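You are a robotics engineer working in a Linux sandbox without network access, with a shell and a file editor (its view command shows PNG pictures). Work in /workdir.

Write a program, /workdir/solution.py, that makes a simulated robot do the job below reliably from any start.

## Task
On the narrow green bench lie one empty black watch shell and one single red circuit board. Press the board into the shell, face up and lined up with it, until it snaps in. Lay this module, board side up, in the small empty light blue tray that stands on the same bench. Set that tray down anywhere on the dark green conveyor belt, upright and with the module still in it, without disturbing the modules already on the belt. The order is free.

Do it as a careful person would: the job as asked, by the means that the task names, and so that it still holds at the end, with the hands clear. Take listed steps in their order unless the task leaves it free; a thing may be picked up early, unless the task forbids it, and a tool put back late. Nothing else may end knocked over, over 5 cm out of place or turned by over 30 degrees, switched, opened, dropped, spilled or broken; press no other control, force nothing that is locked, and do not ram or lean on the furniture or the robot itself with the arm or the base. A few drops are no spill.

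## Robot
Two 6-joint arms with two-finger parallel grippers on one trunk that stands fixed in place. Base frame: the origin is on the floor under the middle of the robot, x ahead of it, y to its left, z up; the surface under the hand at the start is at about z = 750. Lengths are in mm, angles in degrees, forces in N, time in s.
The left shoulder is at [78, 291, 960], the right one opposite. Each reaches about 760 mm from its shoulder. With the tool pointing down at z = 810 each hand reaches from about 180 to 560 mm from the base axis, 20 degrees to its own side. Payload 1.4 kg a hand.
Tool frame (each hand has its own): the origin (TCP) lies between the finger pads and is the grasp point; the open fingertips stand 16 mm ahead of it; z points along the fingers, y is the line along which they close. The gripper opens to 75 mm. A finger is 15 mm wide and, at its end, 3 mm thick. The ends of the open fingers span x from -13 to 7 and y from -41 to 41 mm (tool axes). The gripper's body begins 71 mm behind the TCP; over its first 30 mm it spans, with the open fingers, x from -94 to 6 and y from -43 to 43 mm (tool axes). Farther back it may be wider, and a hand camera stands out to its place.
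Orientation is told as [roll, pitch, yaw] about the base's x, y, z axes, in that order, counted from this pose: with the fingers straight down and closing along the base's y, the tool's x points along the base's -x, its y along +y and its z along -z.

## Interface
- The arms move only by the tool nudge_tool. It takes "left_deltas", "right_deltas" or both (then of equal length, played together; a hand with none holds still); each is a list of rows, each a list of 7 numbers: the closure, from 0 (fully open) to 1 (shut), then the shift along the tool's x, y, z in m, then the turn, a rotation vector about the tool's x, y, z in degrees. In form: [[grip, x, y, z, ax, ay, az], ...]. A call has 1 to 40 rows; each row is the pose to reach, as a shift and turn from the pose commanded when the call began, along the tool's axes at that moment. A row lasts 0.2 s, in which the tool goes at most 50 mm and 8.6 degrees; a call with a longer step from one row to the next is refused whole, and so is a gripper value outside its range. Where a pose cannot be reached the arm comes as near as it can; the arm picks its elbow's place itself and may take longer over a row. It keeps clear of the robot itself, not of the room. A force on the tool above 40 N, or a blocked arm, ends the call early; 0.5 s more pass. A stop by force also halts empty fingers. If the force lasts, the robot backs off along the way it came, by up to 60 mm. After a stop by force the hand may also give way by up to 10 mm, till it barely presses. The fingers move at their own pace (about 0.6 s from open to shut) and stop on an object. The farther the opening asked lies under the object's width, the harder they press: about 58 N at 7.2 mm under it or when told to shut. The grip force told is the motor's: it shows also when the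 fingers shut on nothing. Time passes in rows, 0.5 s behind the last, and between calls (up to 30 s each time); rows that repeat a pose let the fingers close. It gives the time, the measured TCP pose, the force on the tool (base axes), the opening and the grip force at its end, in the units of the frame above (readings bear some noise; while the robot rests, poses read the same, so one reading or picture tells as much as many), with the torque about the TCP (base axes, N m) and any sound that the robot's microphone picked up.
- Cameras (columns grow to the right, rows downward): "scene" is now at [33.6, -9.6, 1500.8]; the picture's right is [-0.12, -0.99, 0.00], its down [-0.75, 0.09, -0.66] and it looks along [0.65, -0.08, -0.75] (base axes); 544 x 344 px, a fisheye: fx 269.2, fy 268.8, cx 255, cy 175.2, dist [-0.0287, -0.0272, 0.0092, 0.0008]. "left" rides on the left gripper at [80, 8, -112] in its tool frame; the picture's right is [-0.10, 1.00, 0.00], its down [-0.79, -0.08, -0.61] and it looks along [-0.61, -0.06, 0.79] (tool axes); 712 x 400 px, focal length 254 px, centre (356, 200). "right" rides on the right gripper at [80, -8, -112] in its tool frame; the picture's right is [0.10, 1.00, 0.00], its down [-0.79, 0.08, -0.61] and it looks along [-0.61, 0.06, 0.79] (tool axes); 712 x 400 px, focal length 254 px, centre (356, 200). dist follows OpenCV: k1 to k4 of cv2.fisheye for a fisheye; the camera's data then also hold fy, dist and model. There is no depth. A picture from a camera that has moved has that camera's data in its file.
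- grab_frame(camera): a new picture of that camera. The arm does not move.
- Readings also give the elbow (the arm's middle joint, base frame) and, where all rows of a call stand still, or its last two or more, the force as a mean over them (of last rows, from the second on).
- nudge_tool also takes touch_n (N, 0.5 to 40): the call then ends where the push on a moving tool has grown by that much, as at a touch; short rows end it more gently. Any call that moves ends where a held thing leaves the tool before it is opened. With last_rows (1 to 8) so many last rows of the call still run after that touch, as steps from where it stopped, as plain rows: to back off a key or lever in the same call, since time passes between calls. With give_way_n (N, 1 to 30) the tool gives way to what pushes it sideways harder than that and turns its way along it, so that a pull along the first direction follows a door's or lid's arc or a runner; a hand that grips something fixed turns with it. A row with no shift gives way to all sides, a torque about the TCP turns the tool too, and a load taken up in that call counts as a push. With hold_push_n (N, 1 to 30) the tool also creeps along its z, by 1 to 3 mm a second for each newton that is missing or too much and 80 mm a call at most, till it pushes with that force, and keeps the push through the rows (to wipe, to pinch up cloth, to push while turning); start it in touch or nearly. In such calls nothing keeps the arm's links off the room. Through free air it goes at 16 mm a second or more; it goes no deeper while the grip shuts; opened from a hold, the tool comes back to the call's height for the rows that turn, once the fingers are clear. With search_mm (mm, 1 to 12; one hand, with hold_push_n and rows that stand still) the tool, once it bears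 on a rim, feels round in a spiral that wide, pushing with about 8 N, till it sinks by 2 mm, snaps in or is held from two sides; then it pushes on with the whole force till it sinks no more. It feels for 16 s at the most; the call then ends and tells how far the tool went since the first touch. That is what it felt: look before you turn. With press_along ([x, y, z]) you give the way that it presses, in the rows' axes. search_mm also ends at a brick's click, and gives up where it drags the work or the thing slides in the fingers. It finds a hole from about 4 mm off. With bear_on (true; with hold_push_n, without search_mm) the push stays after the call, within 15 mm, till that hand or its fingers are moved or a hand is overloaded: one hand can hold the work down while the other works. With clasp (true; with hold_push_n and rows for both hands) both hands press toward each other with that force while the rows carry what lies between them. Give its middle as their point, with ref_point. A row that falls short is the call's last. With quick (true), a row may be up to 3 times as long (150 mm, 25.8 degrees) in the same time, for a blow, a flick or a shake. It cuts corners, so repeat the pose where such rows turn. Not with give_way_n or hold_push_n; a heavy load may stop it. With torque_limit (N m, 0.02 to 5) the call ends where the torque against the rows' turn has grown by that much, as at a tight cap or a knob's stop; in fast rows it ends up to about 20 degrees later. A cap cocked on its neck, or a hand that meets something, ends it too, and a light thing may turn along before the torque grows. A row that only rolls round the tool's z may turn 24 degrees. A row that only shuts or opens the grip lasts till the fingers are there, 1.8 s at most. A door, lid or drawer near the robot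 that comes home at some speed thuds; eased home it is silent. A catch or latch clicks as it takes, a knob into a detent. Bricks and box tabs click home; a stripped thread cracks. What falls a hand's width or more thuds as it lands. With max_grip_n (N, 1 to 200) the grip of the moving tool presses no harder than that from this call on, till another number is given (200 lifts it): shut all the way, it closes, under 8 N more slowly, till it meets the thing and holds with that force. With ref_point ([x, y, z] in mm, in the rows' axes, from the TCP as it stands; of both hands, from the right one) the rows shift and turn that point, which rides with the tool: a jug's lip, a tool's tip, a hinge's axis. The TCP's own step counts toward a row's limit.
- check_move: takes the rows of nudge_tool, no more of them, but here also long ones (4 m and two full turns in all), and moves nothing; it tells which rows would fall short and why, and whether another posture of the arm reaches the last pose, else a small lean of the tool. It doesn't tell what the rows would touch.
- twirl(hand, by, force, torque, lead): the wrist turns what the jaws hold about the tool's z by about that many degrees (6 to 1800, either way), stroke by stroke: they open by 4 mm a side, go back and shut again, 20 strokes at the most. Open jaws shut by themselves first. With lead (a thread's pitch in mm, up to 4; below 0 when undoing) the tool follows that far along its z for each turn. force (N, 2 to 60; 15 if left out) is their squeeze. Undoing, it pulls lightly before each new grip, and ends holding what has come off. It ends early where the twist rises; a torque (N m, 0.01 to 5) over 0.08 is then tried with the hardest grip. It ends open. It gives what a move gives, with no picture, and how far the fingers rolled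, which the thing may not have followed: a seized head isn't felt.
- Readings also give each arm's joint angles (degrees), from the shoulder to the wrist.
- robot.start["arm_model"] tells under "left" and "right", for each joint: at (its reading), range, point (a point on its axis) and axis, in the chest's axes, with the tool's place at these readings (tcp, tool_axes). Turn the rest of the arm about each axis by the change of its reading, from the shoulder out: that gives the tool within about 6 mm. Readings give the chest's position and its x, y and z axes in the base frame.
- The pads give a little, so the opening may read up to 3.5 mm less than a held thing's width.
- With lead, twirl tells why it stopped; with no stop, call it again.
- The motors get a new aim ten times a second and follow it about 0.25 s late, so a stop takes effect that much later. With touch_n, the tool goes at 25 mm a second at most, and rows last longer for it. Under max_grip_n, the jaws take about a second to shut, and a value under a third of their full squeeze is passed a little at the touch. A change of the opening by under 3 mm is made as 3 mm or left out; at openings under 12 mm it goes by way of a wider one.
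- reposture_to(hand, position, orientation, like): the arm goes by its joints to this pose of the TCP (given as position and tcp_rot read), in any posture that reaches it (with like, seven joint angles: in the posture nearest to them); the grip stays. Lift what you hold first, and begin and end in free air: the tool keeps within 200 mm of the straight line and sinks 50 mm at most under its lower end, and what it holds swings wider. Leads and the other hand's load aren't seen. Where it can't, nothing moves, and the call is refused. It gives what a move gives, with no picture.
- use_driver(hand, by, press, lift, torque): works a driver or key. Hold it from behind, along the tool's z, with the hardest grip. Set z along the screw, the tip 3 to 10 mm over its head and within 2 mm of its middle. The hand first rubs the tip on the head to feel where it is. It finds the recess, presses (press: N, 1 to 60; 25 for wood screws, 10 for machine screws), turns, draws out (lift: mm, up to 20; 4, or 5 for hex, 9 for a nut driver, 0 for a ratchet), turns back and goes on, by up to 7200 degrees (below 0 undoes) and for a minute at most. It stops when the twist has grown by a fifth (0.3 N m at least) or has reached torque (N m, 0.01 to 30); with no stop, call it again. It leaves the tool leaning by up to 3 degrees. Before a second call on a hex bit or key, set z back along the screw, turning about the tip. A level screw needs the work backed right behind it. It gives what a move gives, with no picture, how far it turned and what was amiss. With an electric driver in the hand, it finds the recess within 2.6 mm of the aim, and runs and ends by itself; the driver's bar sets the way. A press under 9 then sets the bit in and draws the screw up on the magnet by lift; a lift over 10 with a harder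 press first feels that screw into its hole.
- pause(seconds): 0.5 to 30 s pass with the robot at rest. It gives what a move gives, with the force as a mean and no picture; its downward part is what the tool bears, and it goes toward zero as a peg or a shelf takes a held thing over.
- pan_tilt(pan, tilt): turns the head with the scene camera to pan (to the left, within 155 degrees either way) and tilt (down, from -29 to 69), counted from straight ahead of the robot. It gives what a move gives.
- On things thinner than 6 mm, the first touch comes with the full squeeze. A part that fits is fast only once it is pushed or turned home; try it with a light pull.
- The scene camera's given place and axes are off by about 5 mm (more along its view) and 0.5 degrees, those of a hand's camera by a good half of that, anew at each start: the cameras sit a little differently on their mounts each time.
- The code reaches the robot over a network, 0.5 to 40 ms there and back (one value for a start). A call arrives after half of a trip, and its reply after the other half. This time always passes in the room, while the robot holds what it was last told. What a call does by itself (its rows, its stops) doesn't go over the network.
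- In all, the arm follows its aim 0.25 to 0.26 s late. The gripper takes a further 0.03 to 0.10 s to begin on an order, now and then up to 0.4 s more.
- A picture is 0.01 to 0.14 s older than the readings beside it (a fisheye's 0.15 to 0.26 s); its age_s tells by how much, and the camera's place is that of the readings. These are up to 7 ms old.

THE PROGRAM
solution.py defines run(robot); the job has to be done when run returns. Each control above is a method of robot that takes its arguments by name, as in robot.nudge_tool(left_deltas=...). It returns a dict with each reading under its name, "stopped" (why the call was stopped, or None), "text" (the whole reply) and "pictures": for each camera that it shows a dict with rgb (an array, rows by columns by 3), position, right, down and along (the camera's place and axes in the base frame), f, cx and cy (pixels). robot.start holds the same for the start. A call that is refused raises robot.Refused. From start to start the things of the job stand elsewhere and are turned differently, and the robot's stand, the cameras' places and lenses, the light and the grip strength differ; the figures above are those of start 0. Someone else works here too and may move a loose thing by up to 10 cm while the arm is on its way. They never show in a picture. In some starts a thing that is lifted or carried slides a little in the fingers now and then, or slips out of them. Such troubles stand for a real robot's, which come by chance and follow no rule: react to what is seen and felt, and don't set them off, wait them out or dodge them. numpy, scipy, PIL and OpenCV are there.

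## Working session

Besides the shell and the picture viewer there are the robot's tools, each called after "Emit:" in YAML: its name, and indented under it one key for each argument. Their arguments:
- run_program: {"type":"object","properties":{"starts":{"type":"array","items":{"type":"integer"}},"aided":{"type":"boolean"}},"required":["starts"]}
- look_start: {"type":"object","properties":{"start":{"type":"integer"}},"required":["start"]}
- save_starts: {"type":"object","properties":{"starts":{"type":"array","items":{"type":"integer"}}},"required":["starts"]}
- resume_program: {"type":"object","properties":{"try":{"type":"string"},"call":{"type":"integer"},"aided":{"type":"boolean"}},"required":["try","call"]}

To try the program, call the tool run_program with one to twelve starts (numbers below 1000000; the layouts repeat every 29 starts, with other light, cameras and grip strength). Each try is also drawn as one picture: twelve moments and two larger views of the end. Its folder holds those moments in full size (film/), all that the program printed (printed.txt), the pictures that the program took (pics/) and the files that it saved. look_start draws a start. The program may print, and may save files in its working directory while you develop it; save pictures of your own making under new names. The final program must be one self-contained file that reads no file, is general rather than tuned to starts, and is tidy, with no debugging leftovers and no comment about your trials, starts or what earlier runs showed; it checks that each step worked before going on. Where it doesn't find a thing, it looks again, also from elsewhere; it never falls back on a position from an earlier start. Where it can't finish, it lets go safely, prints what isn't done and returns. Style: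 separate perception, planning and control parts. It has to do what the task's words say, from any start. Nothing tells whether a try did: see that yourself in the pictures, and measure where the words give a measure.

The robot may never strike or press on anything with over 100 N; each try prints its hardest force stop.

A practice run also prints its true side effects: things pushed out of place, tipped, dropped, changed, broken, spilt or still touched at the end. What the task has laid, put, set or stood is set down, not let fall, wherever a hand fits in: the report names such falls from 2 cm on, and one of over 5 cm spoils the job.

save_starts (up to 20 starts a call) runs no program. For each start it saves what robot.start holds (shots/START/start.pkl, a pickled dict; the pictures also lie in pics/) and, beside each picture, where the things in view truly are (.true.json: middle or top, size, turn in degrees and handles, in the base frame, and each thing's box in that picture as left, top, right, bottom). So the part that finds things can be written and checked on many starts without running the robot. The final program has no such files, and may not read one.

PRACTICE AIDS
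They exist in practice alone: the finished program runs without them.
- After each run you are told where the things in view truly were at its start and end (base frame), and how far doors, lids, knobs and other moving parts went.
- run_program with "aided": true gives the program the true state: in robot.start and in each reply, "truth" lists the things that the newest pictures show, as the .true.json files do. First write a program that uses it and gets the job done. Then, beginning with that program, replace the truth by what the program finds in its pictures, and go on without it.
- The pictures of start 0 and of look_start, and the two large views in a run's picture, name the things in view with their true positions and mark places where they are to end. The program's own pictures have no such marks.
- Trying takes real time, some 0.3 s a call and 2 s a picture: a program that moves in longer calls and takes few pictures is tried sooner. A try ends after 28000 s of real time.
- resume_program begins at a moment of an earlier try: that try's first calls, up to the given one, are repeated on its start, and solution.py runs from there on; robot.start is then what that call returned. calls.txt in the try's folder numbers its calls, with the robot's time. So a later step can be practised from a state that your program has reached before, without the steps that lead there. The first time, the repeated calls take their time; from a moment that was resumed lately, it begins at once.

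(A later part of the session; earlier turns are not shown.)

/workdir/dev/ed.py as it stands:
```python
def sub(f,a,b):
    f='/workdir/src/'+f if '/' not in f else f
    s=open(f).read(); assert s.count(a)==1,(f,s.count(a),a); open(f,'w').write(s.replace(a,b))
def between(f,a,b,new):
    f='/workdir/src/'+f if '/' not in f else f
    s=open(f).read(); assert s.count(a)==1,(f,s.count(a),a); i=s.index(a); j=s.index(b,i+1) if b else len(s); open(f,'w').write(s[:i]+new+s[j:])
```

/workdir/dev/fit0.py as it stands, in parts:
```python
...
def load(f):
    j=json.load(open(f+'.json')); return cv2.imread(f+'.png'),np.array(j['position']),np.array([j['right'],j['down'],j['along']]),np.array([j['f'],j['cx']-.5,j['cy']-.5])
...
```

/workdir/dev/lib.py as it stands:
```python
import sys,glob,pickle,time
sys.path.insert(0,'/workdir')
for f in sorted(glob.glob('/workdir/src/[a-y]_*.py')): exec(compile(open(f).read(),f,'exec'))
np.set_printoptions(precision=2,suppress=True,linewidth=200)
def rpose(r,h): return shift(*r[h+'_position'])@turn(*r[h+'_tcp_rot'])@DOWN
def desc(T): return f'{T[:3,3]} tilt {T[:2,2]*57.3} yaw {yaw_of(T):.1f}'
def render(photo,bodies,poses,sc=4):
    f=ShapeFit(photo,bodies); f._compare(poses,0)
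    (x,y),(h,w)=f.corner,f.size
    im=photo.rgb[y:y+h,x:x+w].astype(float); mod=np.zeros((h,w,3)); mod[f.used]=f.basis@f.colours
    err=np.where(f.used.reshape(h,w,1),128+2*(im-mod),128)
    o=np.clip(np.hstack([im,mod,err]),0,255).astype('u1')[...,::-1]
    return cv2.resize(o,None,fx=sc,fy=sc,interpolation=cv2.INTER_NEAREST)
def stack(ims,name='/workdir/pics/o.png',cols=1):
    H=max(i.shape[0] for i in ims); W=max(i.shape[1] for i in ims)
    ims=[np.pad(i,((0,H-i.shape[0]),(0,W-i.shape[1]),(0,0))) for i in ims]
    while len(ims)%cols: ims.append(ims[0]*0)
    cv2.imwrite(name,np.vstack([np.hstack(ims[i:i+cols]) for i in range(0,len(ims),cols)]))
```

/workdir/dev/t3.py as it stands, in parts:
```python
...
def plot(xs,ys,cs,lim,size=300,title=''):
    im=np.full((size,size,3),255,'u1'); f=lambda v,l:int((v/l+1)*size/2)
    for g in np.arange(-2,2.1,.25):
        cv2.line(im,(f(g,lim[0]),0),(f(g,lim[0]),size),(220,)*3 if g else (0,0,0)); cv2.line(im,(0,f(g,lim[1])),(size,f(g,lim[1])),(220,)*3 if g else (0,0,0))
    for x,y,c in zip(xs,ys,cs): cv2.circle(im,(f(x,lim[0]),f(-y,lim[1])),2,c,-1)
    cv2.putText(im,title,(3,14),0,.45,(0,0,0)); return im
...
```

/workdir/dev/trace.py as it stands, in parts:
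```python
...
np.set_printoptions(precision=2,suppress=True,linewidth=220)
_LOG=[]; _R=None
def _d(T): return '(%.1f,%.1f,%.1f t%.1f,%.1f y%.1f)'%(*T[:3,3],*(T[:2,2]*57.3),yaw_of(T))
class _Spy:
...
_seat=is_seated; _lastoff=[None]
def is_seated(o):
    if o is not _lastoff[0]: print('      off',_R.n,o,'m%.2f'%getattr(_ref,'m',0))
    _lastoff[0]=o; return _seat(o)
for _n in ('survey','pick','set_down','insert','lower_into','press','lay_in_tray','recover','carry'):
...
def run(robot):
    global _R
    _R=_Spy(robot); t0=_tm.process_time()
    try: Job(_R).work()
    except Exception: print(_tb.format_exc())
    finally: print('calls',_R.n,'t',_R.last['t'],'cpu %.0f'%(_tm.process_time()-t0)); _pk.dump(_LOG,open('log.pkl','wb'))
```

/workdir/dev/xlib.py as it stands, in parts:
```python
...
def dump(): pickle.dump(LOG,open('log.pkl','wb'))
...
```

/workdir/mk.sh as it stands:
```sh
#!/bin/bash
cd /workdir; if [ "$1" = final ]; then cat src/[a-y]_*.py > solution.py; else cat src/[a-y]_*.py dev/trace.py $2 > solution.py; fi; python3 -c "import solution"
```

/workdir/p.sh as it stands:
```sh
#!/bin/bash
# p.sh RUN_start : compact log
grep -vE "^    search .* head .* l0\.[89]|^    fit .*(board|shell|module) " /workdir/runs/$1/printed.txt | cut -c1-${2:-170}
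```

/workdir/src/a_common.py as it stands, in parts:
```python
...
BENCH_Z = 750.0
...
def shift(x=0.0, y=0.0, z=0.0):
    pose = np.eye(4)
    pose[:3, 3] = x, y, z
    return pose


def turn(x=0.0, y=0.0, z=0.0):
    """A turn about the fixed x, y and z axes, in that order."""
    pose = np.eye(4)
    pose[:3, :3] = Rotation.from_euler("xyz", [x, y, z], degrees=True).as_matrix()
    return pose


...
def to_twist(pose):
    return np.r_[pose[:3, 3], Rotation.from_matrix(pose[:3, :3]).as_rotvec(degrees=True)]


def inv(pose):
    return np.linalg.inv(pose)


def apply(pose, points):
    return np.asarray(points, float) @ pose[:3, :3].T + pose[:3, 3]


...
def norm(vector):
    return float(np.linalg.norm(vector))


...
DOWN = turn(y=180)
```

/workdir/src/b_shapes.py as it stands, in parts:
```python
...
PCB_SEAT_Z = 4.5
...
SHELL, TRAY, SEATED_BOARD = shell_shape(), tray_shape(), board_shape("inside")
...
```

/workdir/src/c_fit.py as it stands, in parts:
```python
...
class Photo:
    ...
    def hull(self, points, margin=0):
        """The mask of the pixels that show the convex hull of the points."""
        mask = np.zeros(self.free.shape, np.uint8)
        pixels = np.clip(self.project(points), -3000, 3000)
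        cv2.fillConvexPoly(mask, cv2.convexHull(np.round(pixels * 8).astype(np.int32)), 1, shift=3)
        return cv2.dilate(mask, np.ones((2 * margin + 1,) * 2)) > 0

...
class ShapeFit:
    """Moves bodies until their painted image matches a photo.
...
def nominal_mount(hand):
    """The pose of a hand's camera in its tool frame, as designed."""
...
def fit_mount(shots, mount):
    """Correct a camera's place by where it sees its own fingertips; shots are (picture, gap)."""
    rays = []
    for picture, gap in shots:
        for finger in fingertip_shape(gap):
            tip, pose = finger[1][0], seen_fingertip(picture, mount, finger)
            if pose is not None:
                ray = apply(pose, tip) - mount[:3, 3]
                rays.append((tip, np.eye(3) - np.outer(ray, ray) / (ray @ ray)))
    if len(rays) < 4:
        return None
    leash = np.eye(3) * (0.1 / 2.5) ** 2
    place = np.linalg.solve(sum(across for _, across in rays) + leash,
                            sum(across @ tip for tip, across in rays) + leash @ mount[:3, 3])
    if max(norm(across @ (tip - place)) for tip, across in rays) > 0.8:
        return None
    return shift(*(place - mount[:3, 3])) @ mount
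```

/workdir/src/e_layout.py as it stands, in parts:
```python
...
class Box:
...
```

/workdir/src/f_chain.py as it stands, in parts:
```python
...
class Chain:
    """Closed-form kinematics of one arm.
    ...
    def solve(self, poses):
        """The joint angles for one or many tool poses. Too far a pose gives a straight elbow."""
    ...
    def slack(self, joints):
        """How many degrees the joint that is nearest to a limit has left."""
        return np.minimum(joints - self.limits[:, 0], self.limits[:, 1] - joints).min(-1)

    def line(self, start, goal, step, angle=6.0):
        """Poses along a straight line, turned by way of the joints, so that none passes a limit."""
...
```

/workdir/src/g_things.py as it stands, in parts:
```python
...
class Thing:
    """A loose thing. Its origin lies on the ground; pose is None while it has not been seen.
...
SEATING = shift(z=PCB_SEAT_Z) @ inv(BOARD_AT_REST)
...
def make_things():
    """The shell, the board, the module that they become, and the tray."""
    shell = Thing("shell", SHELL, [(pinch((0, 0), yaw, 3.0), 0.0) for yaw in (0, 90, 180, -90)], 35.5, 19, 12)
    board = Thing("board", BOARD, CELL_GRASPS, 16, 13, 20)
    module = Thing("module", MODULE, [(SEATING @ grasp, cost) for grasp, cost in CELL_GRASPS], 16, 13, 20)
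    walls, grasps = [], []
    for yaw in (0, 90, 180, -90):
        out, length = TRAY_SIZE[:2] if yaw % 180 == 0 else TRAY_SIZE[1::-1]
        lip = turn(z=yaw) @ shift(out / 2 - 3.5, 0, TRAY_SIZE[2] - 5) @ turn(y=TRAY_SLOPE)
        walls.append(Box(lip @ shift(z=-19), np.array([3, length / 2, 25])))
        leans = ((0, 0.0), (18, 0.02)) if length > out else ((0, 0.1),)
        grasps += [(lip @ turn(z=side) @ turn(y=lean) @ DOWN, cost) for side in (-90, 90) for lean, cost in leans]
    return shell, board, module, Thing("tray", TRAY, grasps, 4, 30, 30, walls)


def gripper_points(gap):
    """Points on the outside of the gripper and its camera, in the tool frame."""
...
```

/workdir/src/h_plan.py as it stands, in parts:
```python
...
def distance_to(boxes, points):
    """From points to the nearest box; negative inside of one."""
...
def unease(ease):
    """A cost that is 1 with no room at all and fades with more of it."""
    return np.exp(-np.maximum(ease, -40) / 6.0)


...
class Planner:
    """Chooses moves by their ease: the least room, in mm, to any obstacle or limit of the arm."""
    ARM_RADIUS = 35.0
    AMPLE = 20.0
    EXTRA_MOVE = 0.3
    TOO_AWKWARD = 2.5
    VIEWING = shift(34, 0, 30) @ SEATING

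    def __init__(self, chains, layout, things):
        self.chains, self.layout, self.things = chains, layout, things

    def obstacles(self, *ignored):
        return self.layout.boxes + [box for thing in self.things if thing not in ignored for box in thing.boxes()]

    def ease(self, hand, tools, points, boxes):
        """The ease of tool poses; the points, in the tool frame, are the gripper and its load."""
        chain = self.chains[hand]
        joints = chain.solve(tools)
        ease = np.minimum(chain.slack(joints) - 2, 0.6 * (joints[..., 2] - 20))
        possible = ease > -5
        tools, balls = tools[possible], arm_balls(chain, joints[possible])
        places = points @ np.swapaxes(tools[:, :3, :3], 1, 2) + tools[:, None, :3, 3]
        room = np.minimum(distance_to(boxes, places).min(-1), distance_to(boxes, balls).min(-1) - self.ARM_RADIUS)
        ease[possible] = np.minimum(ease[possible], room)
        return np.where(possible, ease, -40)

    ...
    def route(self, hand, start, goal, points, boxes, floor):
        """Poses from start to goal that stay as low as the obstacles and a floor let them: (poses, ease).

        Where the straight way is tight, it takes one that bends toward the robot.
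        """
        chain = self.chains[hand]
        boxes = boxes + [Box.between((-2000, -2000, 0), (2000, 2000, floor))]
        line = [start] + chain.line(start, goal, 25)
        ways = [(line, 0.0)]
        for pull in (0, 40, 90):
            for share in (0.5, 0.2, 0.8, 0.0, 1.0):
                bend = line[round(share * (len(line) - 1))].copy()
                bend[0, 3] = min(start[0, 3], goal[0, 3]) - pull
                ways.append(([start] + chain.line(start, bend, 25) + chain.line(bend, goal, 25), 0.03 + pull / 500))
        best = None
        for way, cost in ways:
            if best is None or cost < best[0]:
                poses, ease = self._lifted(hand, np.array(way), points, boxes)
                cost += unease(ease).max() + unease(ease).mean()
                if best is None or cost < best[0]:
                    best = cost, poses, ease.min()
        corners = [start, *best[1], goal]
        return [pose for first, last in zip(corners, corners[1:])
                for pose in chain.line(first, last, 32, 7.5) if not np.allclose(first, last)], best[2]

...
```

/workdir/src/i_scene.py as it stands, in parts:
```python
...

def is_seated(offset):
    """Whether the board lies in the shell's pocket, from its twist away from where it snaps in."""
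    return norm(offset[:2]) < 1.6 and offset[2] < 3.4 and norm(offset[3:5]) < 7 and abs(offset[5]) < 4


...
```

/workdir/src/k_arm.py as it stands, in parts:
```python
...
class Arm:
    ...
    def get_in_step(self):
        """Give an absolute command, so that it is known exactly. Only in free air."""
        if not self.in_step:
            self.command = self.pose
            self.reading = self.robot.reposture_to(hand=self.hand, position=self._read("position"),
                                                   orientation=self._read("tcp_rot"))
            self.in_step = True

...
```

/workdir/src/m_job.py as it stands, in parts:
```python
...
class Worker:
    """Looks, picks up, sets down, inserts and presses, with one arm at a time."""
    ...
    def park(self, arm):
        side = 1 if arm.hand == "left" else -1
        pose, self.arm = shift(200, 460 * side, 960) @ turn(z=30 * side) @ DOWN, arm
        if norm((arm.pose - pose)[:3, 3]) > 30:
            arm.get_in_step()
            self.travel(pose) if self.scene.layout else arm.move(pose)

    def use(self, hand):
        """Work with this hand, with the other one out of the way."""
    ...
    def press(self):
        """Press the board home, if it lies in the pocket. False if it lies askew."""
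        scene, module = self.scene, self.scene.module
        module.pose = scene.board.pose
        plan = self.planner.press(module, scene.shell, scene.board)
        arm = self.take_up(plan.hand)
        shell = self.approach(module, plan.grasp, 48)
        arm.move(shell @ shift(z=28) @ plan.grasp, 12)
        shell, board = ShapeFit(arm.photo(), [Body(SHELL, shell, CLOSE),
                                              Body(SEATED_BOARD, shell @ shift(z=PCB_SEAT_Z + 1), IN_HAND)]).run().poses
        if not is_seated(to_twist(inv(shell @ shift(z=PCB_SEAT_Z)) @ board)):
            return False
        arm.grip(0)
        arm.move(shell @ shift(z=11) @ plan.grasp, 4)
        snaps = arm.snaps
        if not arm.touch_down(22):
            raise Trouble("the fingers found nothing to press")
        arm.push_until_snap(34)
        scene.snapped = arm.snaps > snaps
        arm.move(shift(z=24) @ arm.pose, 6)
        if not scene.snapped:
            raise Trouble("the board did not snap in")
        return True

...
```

View /workdir/pics/o.png

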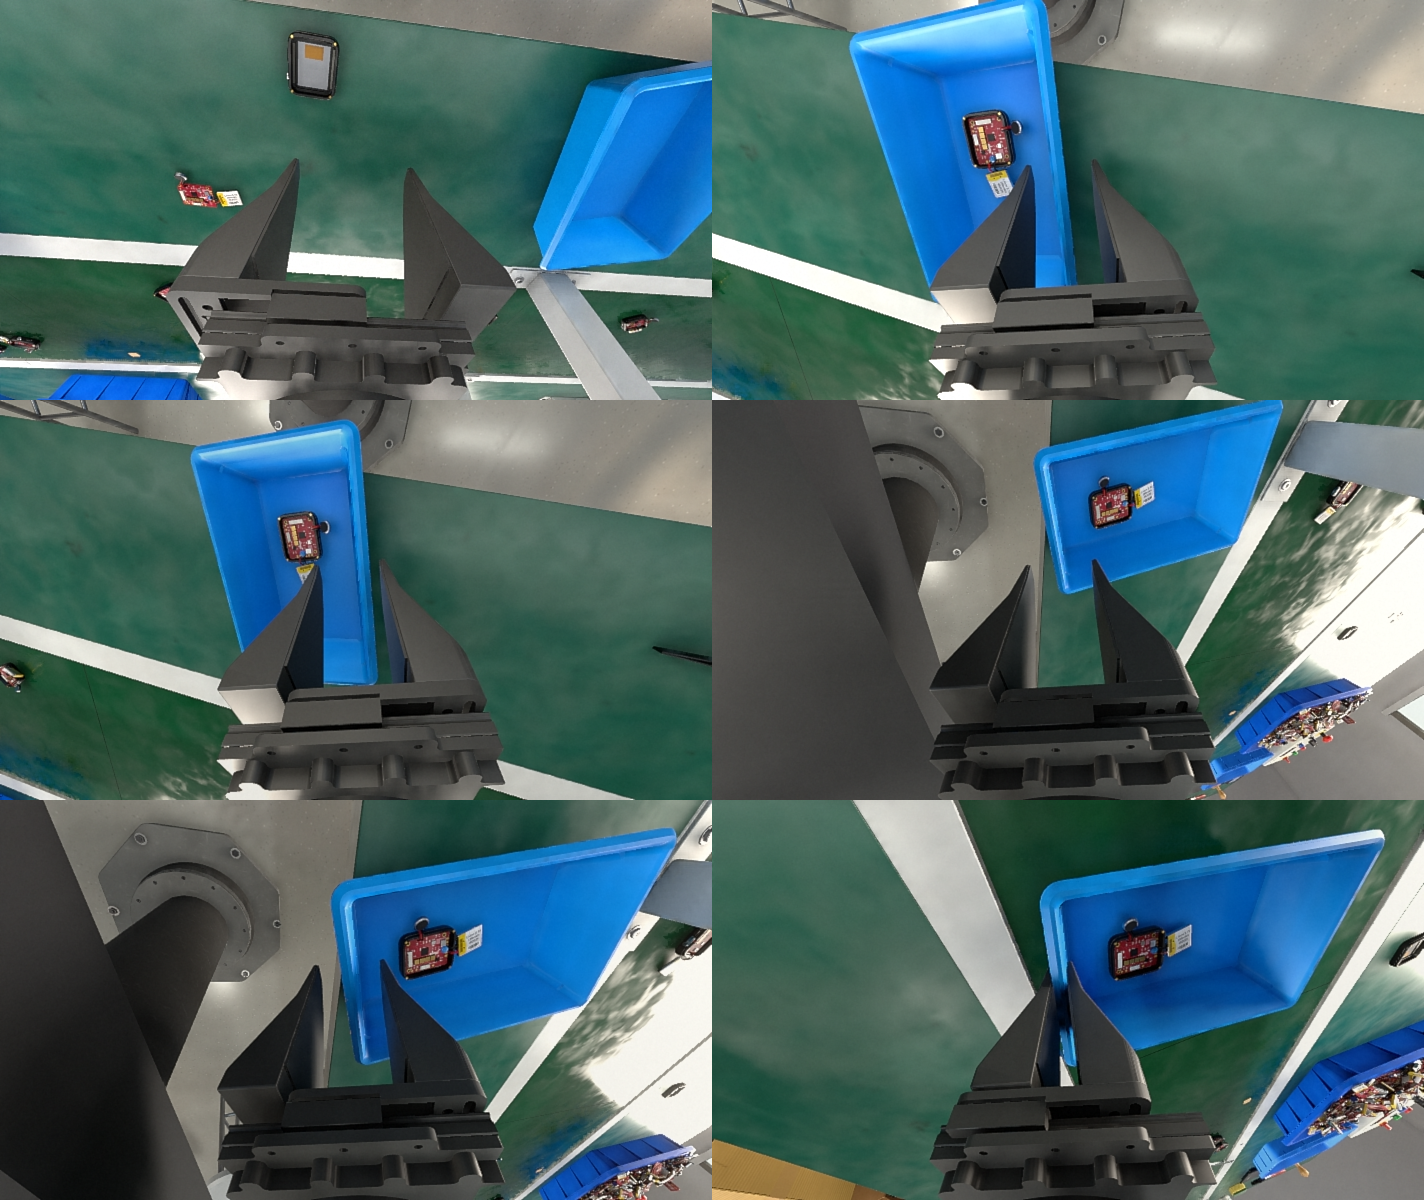

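```bash
cd /workdir && cat > dev/t10.py <<'E'
exec(open('/workdir/dev/lib.py').read())
import json,os
def pic(f):
    j=json.load(open(f+'.json')); j['rgb']=cv2.imread(f+'.png')[...,::-1].copy(); return j
d='/workdir/runs/017_start17/pics/'
ims=[]
_run=ShapeFit.run
def run_(s,*a):
    m=_run(s,*a); b=s.bodies[0]; ph=s.photo
    print('   ',to_twist(b.pose)[:2],to_twist(m.pose)[:2],'%.2f'%m.misfit,-np.corrcoef(ph.hull(apply(m.pose,b.shape[0][1]))[ph.free],ph.rgb[ph.free,0])[0,1].round(2)); return m
ShapeFit.run=run_
for hand,fs in (('right',['012','014','016']),('right',['020','022','024']),('left',['120','122','124'])):
    mount=nominal_mount(hand); t=time.time()
    shots=[(pic(d+f+'_'+hand),g) for f,g in zip(fs,(62,45,29))]
    m=fit_mount(shots,mount); print(hand,None if m is None else (m-mount)[:3,3],time.time()-t)
E
export OMP_NUM_THREADS=1; python3 dev/t10.py
cat > dev/e7.py <<'E'
def run(robot):
    w=Worker(robot); print({k:v for k,v in robot.start.items() if k not in('pictures','arm_model','text','truth')})
    for a in w.arms.values(): w.park(a)
    a=w.arms['left']; a.get_in_step()
    res=[]
    rng=np.random.default_rng(0)
    for i in range(700):
        T=shift(rng.uniform(120,330),rng.uniform(-150,520),rng.uniform(770,1000))@turn(z=rng.uniform(-180,180))@turn(rng.uniform(-20,20),rng.uniform(-20,20))@DOWN
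        q=a.chain.solve(T)
        if a.chain.slack(q)<1: continue
        tw=to_twist(inv(a.command)@T)*([.001]*3+[1]*3)
        r=robot.check_move(left_deltas=[[0.5]+tw.tolist()])
        res.append((T,r['text']))
        if i<12: print(T[:3,3],r['text'])
    _pk.dump(res,open('probe.pkl','wb'))
E
./mk.sh trace dev/e7.py
```

```text
    [ 0. -2.] [ 0.39 -2.4 ] 0.07 0.92
    [ 2. -2.] [ 0.9  -1.67] 0.02 0.94
    [ 0. -2.] [ 0.28 -2.28] 0.07 0.92
    [ 2. -2.] [ 1.   -1.75] 0.03 0.93
    [ 0. -2.] [ 0.42 -2.09] 0.06 0.9
    [ 2. -2.] [-0.82 -1.42] 0.09 0.91
right None 0.4171164035797119
    [ 0. -2.] [ 0.49 -2.24] 0.05 0.93
    [ 2. -2.] [ 1.02 -1.67] 0.03 0.96
    [ 0. -2.] [ 0.45 -2.15] 0.04 0.93
    [ 2. -2.] [ 0.93 -1.68] 0.03 0.95
    [ 0. -2.] [ 0.33 -2.08] 0.03 0.93
    [ 2. -2.] [ 0.82 -1.72] 0.03 0.93
right [-1.4   1.96  1.28] 0.4014925956726074
    [ 2. -4.] [ 2.04 -4.02] 0.04 0.95
    [ 2. -2.] [ 1.72 -2.57] 0.03 0.94
    [ 2. -4.] [ 2.   -3.83] 0.03 0.95
    [ 0. -2.] [ 1.75 -2.64] 0.03 0.92
    [ 2. -4.] [ 1.85 -3.67] 0.04 0.94
    [ 0. -2.] [ 1.62 -2.81] 0.03 0.94
left [-3.55  3.    3.09] 0.3962233066558838
```

Emit:
run_program:
  starts: [17]
  aided: true

```text
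start 17: the program ran to its end; ended at 10 s after 432 calls; force stops 0; side effects: none; picture: runs/018_start17/film.png
truly, at the start (base frame, mm): wet-glued watch module middle [296.0, -30.0, 755.0], turned -2.0 degrees; small light blue tray top [344.0, 224.0, 754.0], turned 16.0 degrees; small light blue tray middle [344.0, 224.0, 774.0], turned 16.0 degrees; green conveyor belt middle [716.0, 0.0, 711.0], turned 90.0 degrees; wet-glued red circuit board middle [412.0, -127.0, 754.0], turned 90.0 degrees; red circuit board middle [324.0, -386.0, 792.0], turned 118.0 degrees; red circuit board middle [285.0, -389.0, 786.0], turned 68.0 degrees; red circuit board middle [293.0, -378.0, 779.0], turned 26.0 degrees; red circuit board middle [360.0, -397.0, 786.0], turned 84.0 degrees; red circuit board middle [382.0, -396.0, 782.0], turned 158.0 degrees; red circuit board middle [279.0, -404.0, 794.0], turned -158.0 degrees; red circuit board middle [305.0, -420.0, 789.0], turned 23.0 degrees; red circuit board middle [302.0, -412.0, 783.0], turned -45.0 degrees; red circuit board middle [399.0, -413.0, 801.0], turned 38.0 degrees; red circuit board middle [303.0, -426.0, 786.0], turned -60.0 degrees; fitted red circuit board middle [601.0, -208.0, 758.0], turned 125.0 degrees
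truly, at the end (base frame, mm): wet-glued watch module middle [296.0, -30.0, 755.0], turned -2.0 degrees; small light blue tray top [344.0, 224.0, 754.0], turned 16.0 degrees; small light blue tray middle [344.0, 224.0, 774.0], turned 16.0 degrees; green conveyor belt middle [716.0, 0.0, 711.0], turned 90.0 degrees; red circuit board middle [284.0, -493.0, 796.0], turned 111.0 degrees; red circuit board middle [269.0, -519.0, 781.0], turned -176.0 degrees; red circuit board middle [279.0, -404.0, 794.0], turned -158.0 degrees; red circuit board middle [299.0, -483.0, 786.0], turned 137.0 degrees; red circuit board middle [276.0, -520.0, 776.0], turned -163.0 degrees; red circuit board middle [298.0, -479.0, 780.0], turned 11.0 degrees; red circuit board middle [303.0, -426.0, 786.0], turned -60.0 degrees; red circuit board middle [285.0, -389.0, 786.0], turned 68.0 degrees; red circuit board middle [305.0, -420.0, 789.0], turned 23.0 degrees; red circuit board middle [302.0, -412.0, 783.0], turned -45.0 degrees; red circuit board middle [301.0, -436.0, 775.0], turned -57.0 degrees; red circuit board middle [313.0, -522.0, 788.0], turned -104.0 degrees
{'stopped': None, 't': 0.0, 'left_position': [310.1, 119.1, 954.4], 'left_tcp_rot': [-0.2, 0.3, -0.3], 'left_force': [0.2, 0.7, -0.2], 'left_ft_torque': [0.01, -0.01, -0.03], 'left_finger_gap': 75.0, 'left_grasp_force': 0.0, 'left_joint angles': [31.5, 16.3, 0.0, 91.7, 72.1, 89.6, 31.2], 'left_elbow': [140.0, 251.0, 1213.1], 'right_position': [315.8, -104.9, 976.4], 'right_tcp_rot': [0.4, 0.2, 0.2], 'right_force': [0.0, -0.3, -0.5], 'right_ft_torque': [-0.01, 0.01, 0.05], 'right_finger_gap': 75.0, 'right_grasp_force': 0.1, 'right_joint angles': [32.9, 18.9, 0.0, 83.3, 77.7, 89.6, 32.8], 'right_elbow': [149.0, -242.9, 1210.0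], 'chest position': [-0.0, 0.0, 960.2], 'chest axes': [[1.0, 0.0, 0.0], [0.0, 1.0, 0.0], [0.0, 0.0, 1.0]], 'head pan, tilt': [-11.9, 54.7]}
[253.76  30.76 779.42] left hand would fall short: row 1 (row 1: joint 6 at its end (1 is at the shoulder); short by 207.0 mm and 68.0 degrees; no clear posture reaches the last pose from here)
[ 300.05 -127.5   937.82] every row is in reach
[182.94 133.2  776.51] left hand would fall short: row 1 (row 1: the arm would meet the robot's body; short by 213.0 mm and 93.0 degrees; no clear posture reaches the last pose from here)
[222.03 445.96 984.83] every row is in reach
[204.96 -17.   790.87] every row is in reach
```

```bash
cd /workdir && cat > dev/t11.py <<'E'
exec(open('/workdir/dev/lib.py').read())
res=pickle.load(open('/workdir/runs/018_start17/probe.pkl','rb'))
st=pickle.load(open('/workdir/shots/17/start.pkl','rb'))
ch=Chain(st['arm_model']['left'],np.array(st['chest position']))
ok=[];bad=[]
from collections import Counter
print(Counter((('body' in t),('no clear' in t),('joint' in t),('every' in t)) for T,t in res))
for T,t in res:
    if 'every row' in t: ok.append(T)
    elif 'body' in t and 'no clear' in t: bad.append(T)
    elif 'body' in t: print(t) if len(ok)<10 else 0
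import matplotlib; matplotlib.use('Agg'); import matplotlib.pyplot as plt
fig,ax=plt.subplots(1,2,figsize=(14,7))
for L,c in((ok,'g'),(bad,'r')):
    for T in L:
        P=apply(T,gripper_points(37)); k=P[:,0].argmin()
        ax[0].plot(P[k,1],P[k,0],c+'.'); ax[1].plot(P[k,2],P[k,0],c+'.')
plt.savefig('/workdir/pics/o.png')
print(ch.foot,ch.offset,ch.limits)
E
python3 dev/t11.py
```

```text
Counter({(False, False, False, True): 284, (True, True, False, False): 108, (True, False, False, False): 20, (False, False, True, False): 13, (False, True, True, False): 2, (False, False, False, False): 1})Traceback (most recent call last):
  File "/workdir/dev/t11.py", line 12, in <module>
    import matplotlib; matplotlib.use('Agg'); import matplotlib.pyplot as plt
    ^^^^^^^^^^^^^^^^^
ModuleNotFoundError: No module named 'matplotlib'
```

```bash
cd /workdir && cat > dev/t11.py <<'E'
exec(open('/workdir/dev/lib.py').read())
res=pickle.load(open('/workdir/runs/018_start17/probe.pkl','rb'))
st=pickle.load(open('/workdir/shots/17/start.pkl','rb'))
ch=Chain(st['arm_model']['left'],np.array(st['chest position']))
ok=[];bad=[]
for T,t in res:
    if 'every row' in t: ok.append(T)
    elif 'body' in t and 'no clear' in t: bad.append(T)
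im=np.full((760,1300,3),255,'u1')
def pts(T): return np.vstack([apply(T,gripper_points(37))])
for L,c in((ok,(0,160,0)),(bad,(0,0,255))):
    for T in L:
        P=pts(T); k=P[:,0].argmin()
        cv2.circle(im,(int(P[k,1]+250),int(380-P[k,0])),3,c,-1); cv2.circle(im,(int(P[k,2]+150),int(380-P[k,0])),3,c,-1)
        cv2.circle(im,(int(T[1,3]+250),int(760-T[0,3])),3,c,-1); cv2.circle(im,(int(T[2,3]+150),int(760-T[0,3])),3,c,-1)
for o in (380,760):
  for x in range(0,350,50): cv2.line(im,(0,o-x),(1300,o-x),(200,200,200)); cv2.putText(im,str(x),(0,o-x),0,.4,(0,0,0))
for y in range(-200,601,100): cv2.line(im,(y+250,0),(y+250,760),(200,200,200)); cv2.putText(im,str(y),(y+250,12),0,.4,(0,0,0))
for z in range(750,1150,100): cv2.line(im,(z+150,0),(z+150,760),(200,200,200)); cv2.putText(im,str(z),(z+150,12),0,.4,(0,0,0))
cv2.imwrite('/workdir/pics/o.png',im)
print(ch.foot,ch.offset,ch.limits)
E
python3 dev/t11.py
```

```text
[ 60.  300.  960.2] 19.981241202688086 [[ -90.     90.  ]
 [ -88.    118.  ]
 [ -11.78  161.22]
 [ -74.22  101.78]
 [ -88.     88.  ]
 [-118.    118.  ]]
```

View /workdir/pics/o.png

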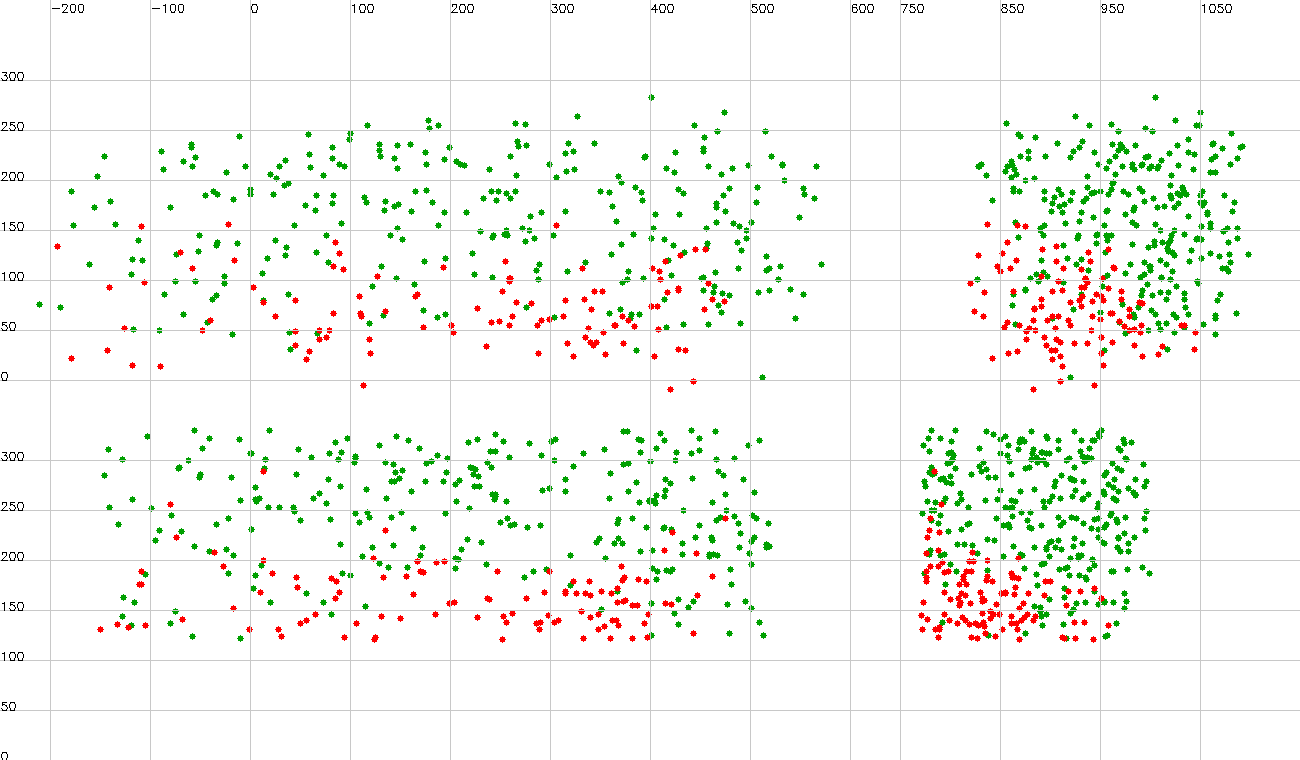

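```bash
cd /workdir && cat > dev/t11.py <<'E'
exec(open('/workdir/dev/lib.py').read())
res=pickle.load(open('/workdir/runs/018_start17/probe.pkl','rb'))
st=pickle.load(open('/workdir/shots/17/start.pkl','rb'))
ch=Chain(st['arm_model']['left'],np.array(st['chest position']))
ok=[];bad=[]
for T,t in res:
    if 'every row' in t: ok.append(T)
    elif 'body' in t and 'no clear' in t: bad.append(T)
Ts=np.array(ok+bad); lab=np.r_[np.zeros(len(ok)),np.ones(len(bad))]>0
P=gripper_points(37)@np.swapaxes(Ts[:,:3,:3],1,2)+Ts[:,None,:3,3]
def model(p):
    X,z0,z1,W,r,zt=p
    return np.minimum(distance_to([Box.between((-100,-W,z0),(X,W,z1))],P).min(1),distance_to([Box.between((0,300-r,850),(60+r,300+r,zt))],P).min(1))
def loss(p):
    d=model(p); return (np.logaddexp(0,np.where(lab,d,-d)/4)).sum()
from scipy.optimize import minimize
best=min((minimize(loss,[X,z0,z1,450,r,zt],method='Nelder-Mead',options=dict(maxfev=1500)) for X,z0,z1,r,zt in((150,850,900,50,1000),(170,800,880,30,1200),(170,840,860,20,1100))),key=lambda r:r.fun)
print(best.x,best.fun); d=model(best.x); print('bad with d>0',np.sort(d[lab&(d>0)]).round(),'ok with d<0',np.sort(d[~lab&(d<0)]).round())
for T,dd in zip(Ts[lab&(d>3)],d[lab&(d>3)]): print(desc(T),ch.solve(T),dd)
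E
export OMP_NUM_THREADS=1; time python3 dev/t11.py
```

```text
[ 174.77  732.71  857.91  437.14   50.35 1011.88] 22.31191635131836
bad with d>0 [1. 2. 3. 4.] ok with d<0 [-18.  -5.  -4.  -2.  -1.  -1.]
[201.14 123.35 868.03] tilt [8.61 5.83] yaw 117.8 [-59.54   6.02 111.88  62.77  10.43   2.73] 4.341926
[255.43 -79.5  791.89] tilt [-2.13 -7.44] yaw 52.8 [-65.96  42.82  75.07  56.14  -4.98  60.84] 3.2085876
real	0m5.309s
user	0m4.951s
sys	0m0.336s
```

```bash
cd /workdir && python3 - <<'E'
exec(open('/workdir/dev/ed.py').read())
between('c_fit.py','    if len(rays) < 4:',None,'''    leash = np.eye(3) * (0.1 / 2.5) ** 2
    while len(rays) >= 4:
        place = np.linalg.solve(sum(across for _, across in rays) + leash,
                                sum(across @ tip for tip, across in rays) + leash @ mount[:3, 3])
        misses = [norm(across @ (tip - place)) for tip, across in rays]
        if max(misses) < 0.7:
            return shift(*(place - mount[:3, 3])) @ mount
        del rays[np.argmax(misses)]
    return None
''')
sub('h_plan.py','''    VIEWING = shift(34, 0, 30) @ SEATING
''','''    VIEWING = shift(34, 0, 30) @ SEATING
    BODY = [Box.between((-100, -437, 733), (175, 437, 858)),
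            Box.between((0, 250, 858), (110, 350, 1012)), Box.between((0, -350, 858), (110, -250, 1012))]
''')
sub('h_plan.py','''        room = np.minimum(distance_to(boxes, places).min(-1), distance_to(boxes, balls).min(-1) - self.ARM_RADIUS)
''','''        room = np.minimum(distance_to(boxes + self.BODY, places).min(-1),
                          distance_to(boxes, balls).min(-1) - self.ARM_RADIUS)
''')
sub('h_plan.py','''        """Poses from start to goal that stay as low as the obstacles and a floor let them: (poses, ease).
''','''        """Poses from start to goal, as low as the obstacles and a floor over the bench allow: (poses, ease).
''')
sub('h_plan.py','''        boxes = boxes + [Box.between((-2000, -2000, 0), (2000, 2000, floor))]
''','''        boxes = boxes + [Box.between((0, -2000, 0), (2000, 2000, BENCH_Z)),
                         Box.between((0, -2000, 0), (self.layout.rail - 30, 2000, floor))]
''')
sub('h_plan.py','cost += unease(ease).max() + unease(ease).mean()','cost += unease(ease).max() + 0.1 * np.maximum(unease(ease) - unease(self.AMPLE), 0).sum()')
sub('g_things.py','Thing("tray", TRAY, grasps, 4, 30, 30, walls)','Thing("tray", TRAY, grasps, 6.5, 28, 30, walls)')
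sub('i_scene.py','return norm(offset[:2]) < 1.6 and offset[2] < 3.4 and norm(offset[3:5]) < 7 and abs(offset[5]) < 4','return norm(offset[:2]) < 1.0 + leeway and offset[2] < 2.9 + leeway and norm(offset[3:5]) < 6.5 and abs(offset[5]) < 4')
sub('i_scene.py','def is_seated(offset):','def is_seated(offset, leeway=0.6):')
sub('m_job.py','if not is_seated(to_twist(inv(shell @ shift(z=PCB_SEAT_Z)) @ board)):','if not is_seated(to_twist(inv(shell @ shift(z=PCB_SEAT_Z)) @ board), 1.5):')
sub('/workdir/dev/trace.py','def is_seated(o):','def is_seated(o,*a):')
sub('/workdir/dev/trace.py','return _seat(o)','return _seat(o,*a)')
E
cat dev/t9.py; export OMP_NUM_THREADS=1; time python3 dev/t9.py 2>&1 | tail -32
```

```text
exec(open('/workdir/dev/lib.py').read())
exec(open('/workdir/dev/xlib.py').read())
from dev.truth import truth
st=pickle.load(open('shots/0/start.pkl','rb'))
chains={h:Chain(st['arm_model'][h],np.array(st['chest position'])) for h in HANDS}
class Lay: pass
def world(s):
    T=truth(s); g=lambda n:list(T[n].values())[0] if n in T else None
    cx,off=g('green conveyor belt')['centre'][:2]; L=Lay(); L.belt=cx-176; L.rail=L.belt-42; L.edge=L.belt-276
    L.boxes=[Box.between((L.belt-4,-2000,1074),(1200,2000,1200)),Box.over(np.array([[L.belt-21,273+off]]),800,22),Box.over(np.array([[L.edge-45,-630+off],[L.belt+30,-330+off]]),70,0),
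      Box.over(np.array([[L.belt+62,-220+off]]),30,58),Box.over(np.array([[L.belt+88,230+off]]),30,58),Box.over(np.array([[L.belt+80,497+off]]),30,58),Box.over(np.array([[L.belt+50,-515+off]]),30,58)]
    th=make_things(); P=lambda t:shift(*t['centre'][:2],750)@turn(z=t['yaw'])
    th[0].pose=P(g(SN)); th[1].pose=P(g(BN) or dict(centre=[L.belt-128,-127+off],yaw=90))@shift(-13.2,-7.3); th[3].pose=P(g(TN))
    return Planner(chains,L,th),th
d=lambda T:'(%d,%d,%d)'%(T[0,3],T[1,3],yaw_of(T))
gi=lambda th,p:[i for i,(g,c) in enumerate(th.grasps) if g is p.grasp][0]
def sim(pl,th):
    shell,board,module,tray=th; o=''
    def rt(t,p):
        _,e=pl.route(p.hand,shift(z=22)@t.pose@p.grasp,shift(z=22)@p.goal@p.grasp,pl.outfit(t.width,t,inv(p.grasp)),pl.obstacles(t),750); return e
    for k in range(4):
        hand,t,p=pl.prepare(*th)
        if t is None: break
        o+=f' {t.name}{d(t.pose)}>{p.hand[0]}{d(p.goal)} {p.cost:.2f} e{rt(t,p):.0f};'; t.pose=p.goal
    o+=f' ins {hand[0]} {pl.insertion(hand,board,shell,shell.pose[None])[0]:.2f} pick {pl.access(board,hand,board.grasps[0][0],board.pose[None],False)[0]:.2f}'
    module.pose=shell.pose; shell.pose=board.pose=None
    o+=f' press {pl.press(module).cost:.2f};'
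    for t,goals in ((module,lambda:pl.in_tray(module,tray)),(tray,lambda:pl.on_belt(tray))):
        for k in range(3):
            p,last=pl.next_move(t,*goals()); o+=f' {t.name[0]}>{p.hand[0]}{gi(t,p)}{d(p.goal)} {p.cost:.2f} e{rt(t,p):.0f}'; t.pose=p.goal
            if last: break
        module.pose=None
    return o
if __name__=='__main__':
  for s in range(29):
    t0=time.time(); o=sim(*world(s)); print(s,o,round(time.time()-t0),flush=True)
0  shell(258,-46,126)>l(276,-30,0) 0.39 e22; ins r 0.01 pick 0.00 press 0.05; m>l0(271,184,-15) 0.17 e20 t>l5(619,30,50) 0.17 e15 3
1  shell(283,-3,-101)>l(326,30,-59) 0.25 e22; ins r 0.02 pick 0.01 press 0.06; m>l0(320,151,7) 0.18 e18 t>l6(650,90,0) 0.55 e7 3
2  ins r 0.06 pick 0.06 press 0.00; m>r0(326,-90,-59) 0.35 e22 m>r1(377,72,-100) 0.27 e15 t>l11(661,60,-130) 0.38 e6 2
3  shell(471,-196,157)>r(409,-270,89) 0.54 e20; ins r 0.00 pick 0.08 press 0.00; m>r0(379,33,-36) 0.16 e14 t>r5(640,-90,100) 0.17 e13 3
4  shell(363,-24,12)>l(325,-30,0) 0.39 e18; ins r 0.07 pick 0.01 press 0.04; m>l0(347,94,43) 0.20 e16 t>l3(631,60,80) 0.17 e14 3
5  shell(303,-119,-121)>r(276,-180,29) 0.51 e12; ins r 0.00 pick 0.15 press 0.06; m>r0(329,29,99) 0.16 e17 t>l5(619,30,50) 0.14 e15 4
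6  shell(381,-60,163)>r(276,-90,29) 0.29 e20; ins r 0.01 pick 0.00 press 0.08; m>l0(327,180,-81) 0.17 e21 t>l5(623,0,40) 0.24 e10 3
7  shell(316,-192,-156)>r(317,-180,-89) 0.21 e22; ins r 0.01 pick 0.00 press 0.05; m>r0(318,-37,102) 0.17 e17 t>r7(592,-180,0) 0.33 e15 3
8  shell(324,-47,143)>r(326,-60,29) 0.29 e22; ins r 0.06 pick 0.01 press 0.00; m>l0(412,199,-109) 0.17 e20 t>l9(632,60,-100) 0.18 e11 3
9  shell(404,-81,-118)>r(326,-90,29) 0.30 e22; ins r 0.02 pick 0.00 press 0.00; m>l0(374,173,-115) 0.20 e20 t>l3(624,0,80) 0.35 e10 3
10  shell(329,-41,40)>r(326,-120,89) 0.22 e22; ins r 0.01 pick 0.01 press 0.00; m>r0(398,90,154) 0.16 e12 t>r5(632,-30,100) 0.25 e11 3
11  ins r 0.19 pick 0.01 press 0.05; m>l1(409,184,140) 0.29 e22 t>r11(632,-30,-80) 0.32 e11 2
12  shell(349,-36,-165)>l(317,-60,-59) 0.47 e17; ins r 0.00 pick 0.03 press 0.03; m>r1(292,111,-80) 0.26 e20 t>l1(592,90,-180) 0.43 e11 3
13  ins r 0.11 pick 0.02 press 0.05; m>r0(326,-60,29) 0.34 e13 m>l0(429,233,-80) 0.17 e20 t>l3(632,60,80) 0.29 e7 3
14  shell(478,-65,-13)>r(325,-90,29) 0.82 e7; ins r 0.02 pick 0.01 press 0.00; m>l0(373,236,-111) 0.20 e20 t>l3(631,60,80) 0.19 e12 3
15  ins r 0.01 pick 0.01 press 0.05; m>r0(325,-60,29) 0.24 e21 m>l0(392,106,-18) 0.17 e20 t>l1(649,90,170) 0.37 e6 3
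16  shell(469,-11,116)>r(325,30,-59) 0.46 e14; ins r 0.02 pick 0.01 press 0.06; m>l0(413,267,-117) 0.18 e20 t>l3(631,60,80) 0.19 e4 3
17  ins r 0.02 pick 0.01 press 0.02; m>l0(315,209,15) 0.18 e17 t>l3(632,60,80) 0.21 e12 2
18  shell(307,-202,109)>r(276,-120,29) 0.28 e21; ins r 0.00 pick 0.00 press 0.06; m>l0(296,198,-103) 0.18 e21 t>l9(582,0,-100) 0.24 e13 4
19  shell(457,51,-99)>l(326,30,-59) 0.37 e16; ins r 0.02 pick 0.02 press 0.06; m>l0(410,204,-82) 0.18 e22 t>l5(669,90,50) 0.22 e10 3
20  shell(278,-5,-144)>r(276,0,-29) 0.30 e15; ins r 0.01 pick 0.00 press 0.08; m>l0(325,176,-76) 0.17 e21 t>l5(619,30,50) 0.13 e15 3
21  shell(283,-88,-173)>r(326,-90,29) 0.33 e22; ins r 0.02 pick 0.00 press 0.00; m>l0(335,123,-76) 0.20 e20 t>r8(610,-90,-89) 0.39 e10 3
22  shell(291,53,108)>r(325,30,-29) 0.30 e22; ins r 0.03 pick 0.02 press 0.01; m>l0(374,278,78) 0.18 e20 t>l3(625,120,89) 0.16 e13 3
23  shell(459,-64,174)>r(408,-240,89) 0.79 e15; ins r 0.00 pick 0.43 press 0.00; m>r0(343,14,83) 0.16 e14 t>l5(660,60,50) 0.38 e7 3
24  shell(385,-45,17)>r(325,-90,29) 0.27 e22; ins r 0.02 pick 0.01 press 0.00; m>l0(425,177,-91) 0.20 e19 t>l9(631,60,-100) 0.23 e11 3
25  ins r 0.01 pick 0.01 press 0.05; m>r1(382,81,-139) 0.39 e10 t>l9(632,60,-100) 0.16 e14 2
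26  shell(371,-42,22)>r(325,-90,29) 0.26 e22; ins r 0.02 pick 0.01 press 0.00; m>l0(391,271,-130) 0.20 e13 t>l3(631,60,80) 0.19 e11 3
27  ins r 0.09 pick 0.01 press 0.06; m>r0(359,-30,119) 0.40 e14 m>l1(359,170,158) 0.27 e17 t>r9(612,-90,-59) 0.16 e12 2
28  shell(413,-73,8)>r(276,-30,0) 0.24 e22; ins r 0.01 pick 0.00 press 0.05; m>l0(338,214,-84) 0.17 e19 t>l5(623,0,40) 0.25 e10 3
real	1m24.791s
user	1m22.586s
sys	0m2.064s
```

```bash
cd /workdir && python3 - <<'E'
exec(open('/workdir/dev/ed.py').read())
sub('/workdir/dev/trace.py','_LOG=[]; _R=None\n','''_LOG=[]; _R=None; _TXT=[]; _print=print
def print(*a):
    s=' '.join(str(x) for x in a); _TXT.append(s)
    if s.startswith(('Trouble','Done','Not done','calls','Traceback')): _print(s[-600:])
''')
sub('/workdir/dev/trace.py',"_pk.dump(_LOG,open('log.pkl','wb'))","_pk.dump(_LOG,open('log.pkl','wb')); open('trace.txt','w').write('\\n'.join(_TXT)+'\\n')")
E
sed -i 's#printed.txt#trace.txt#' p.sh; ./mk.sh
```

```text
(no output)
```

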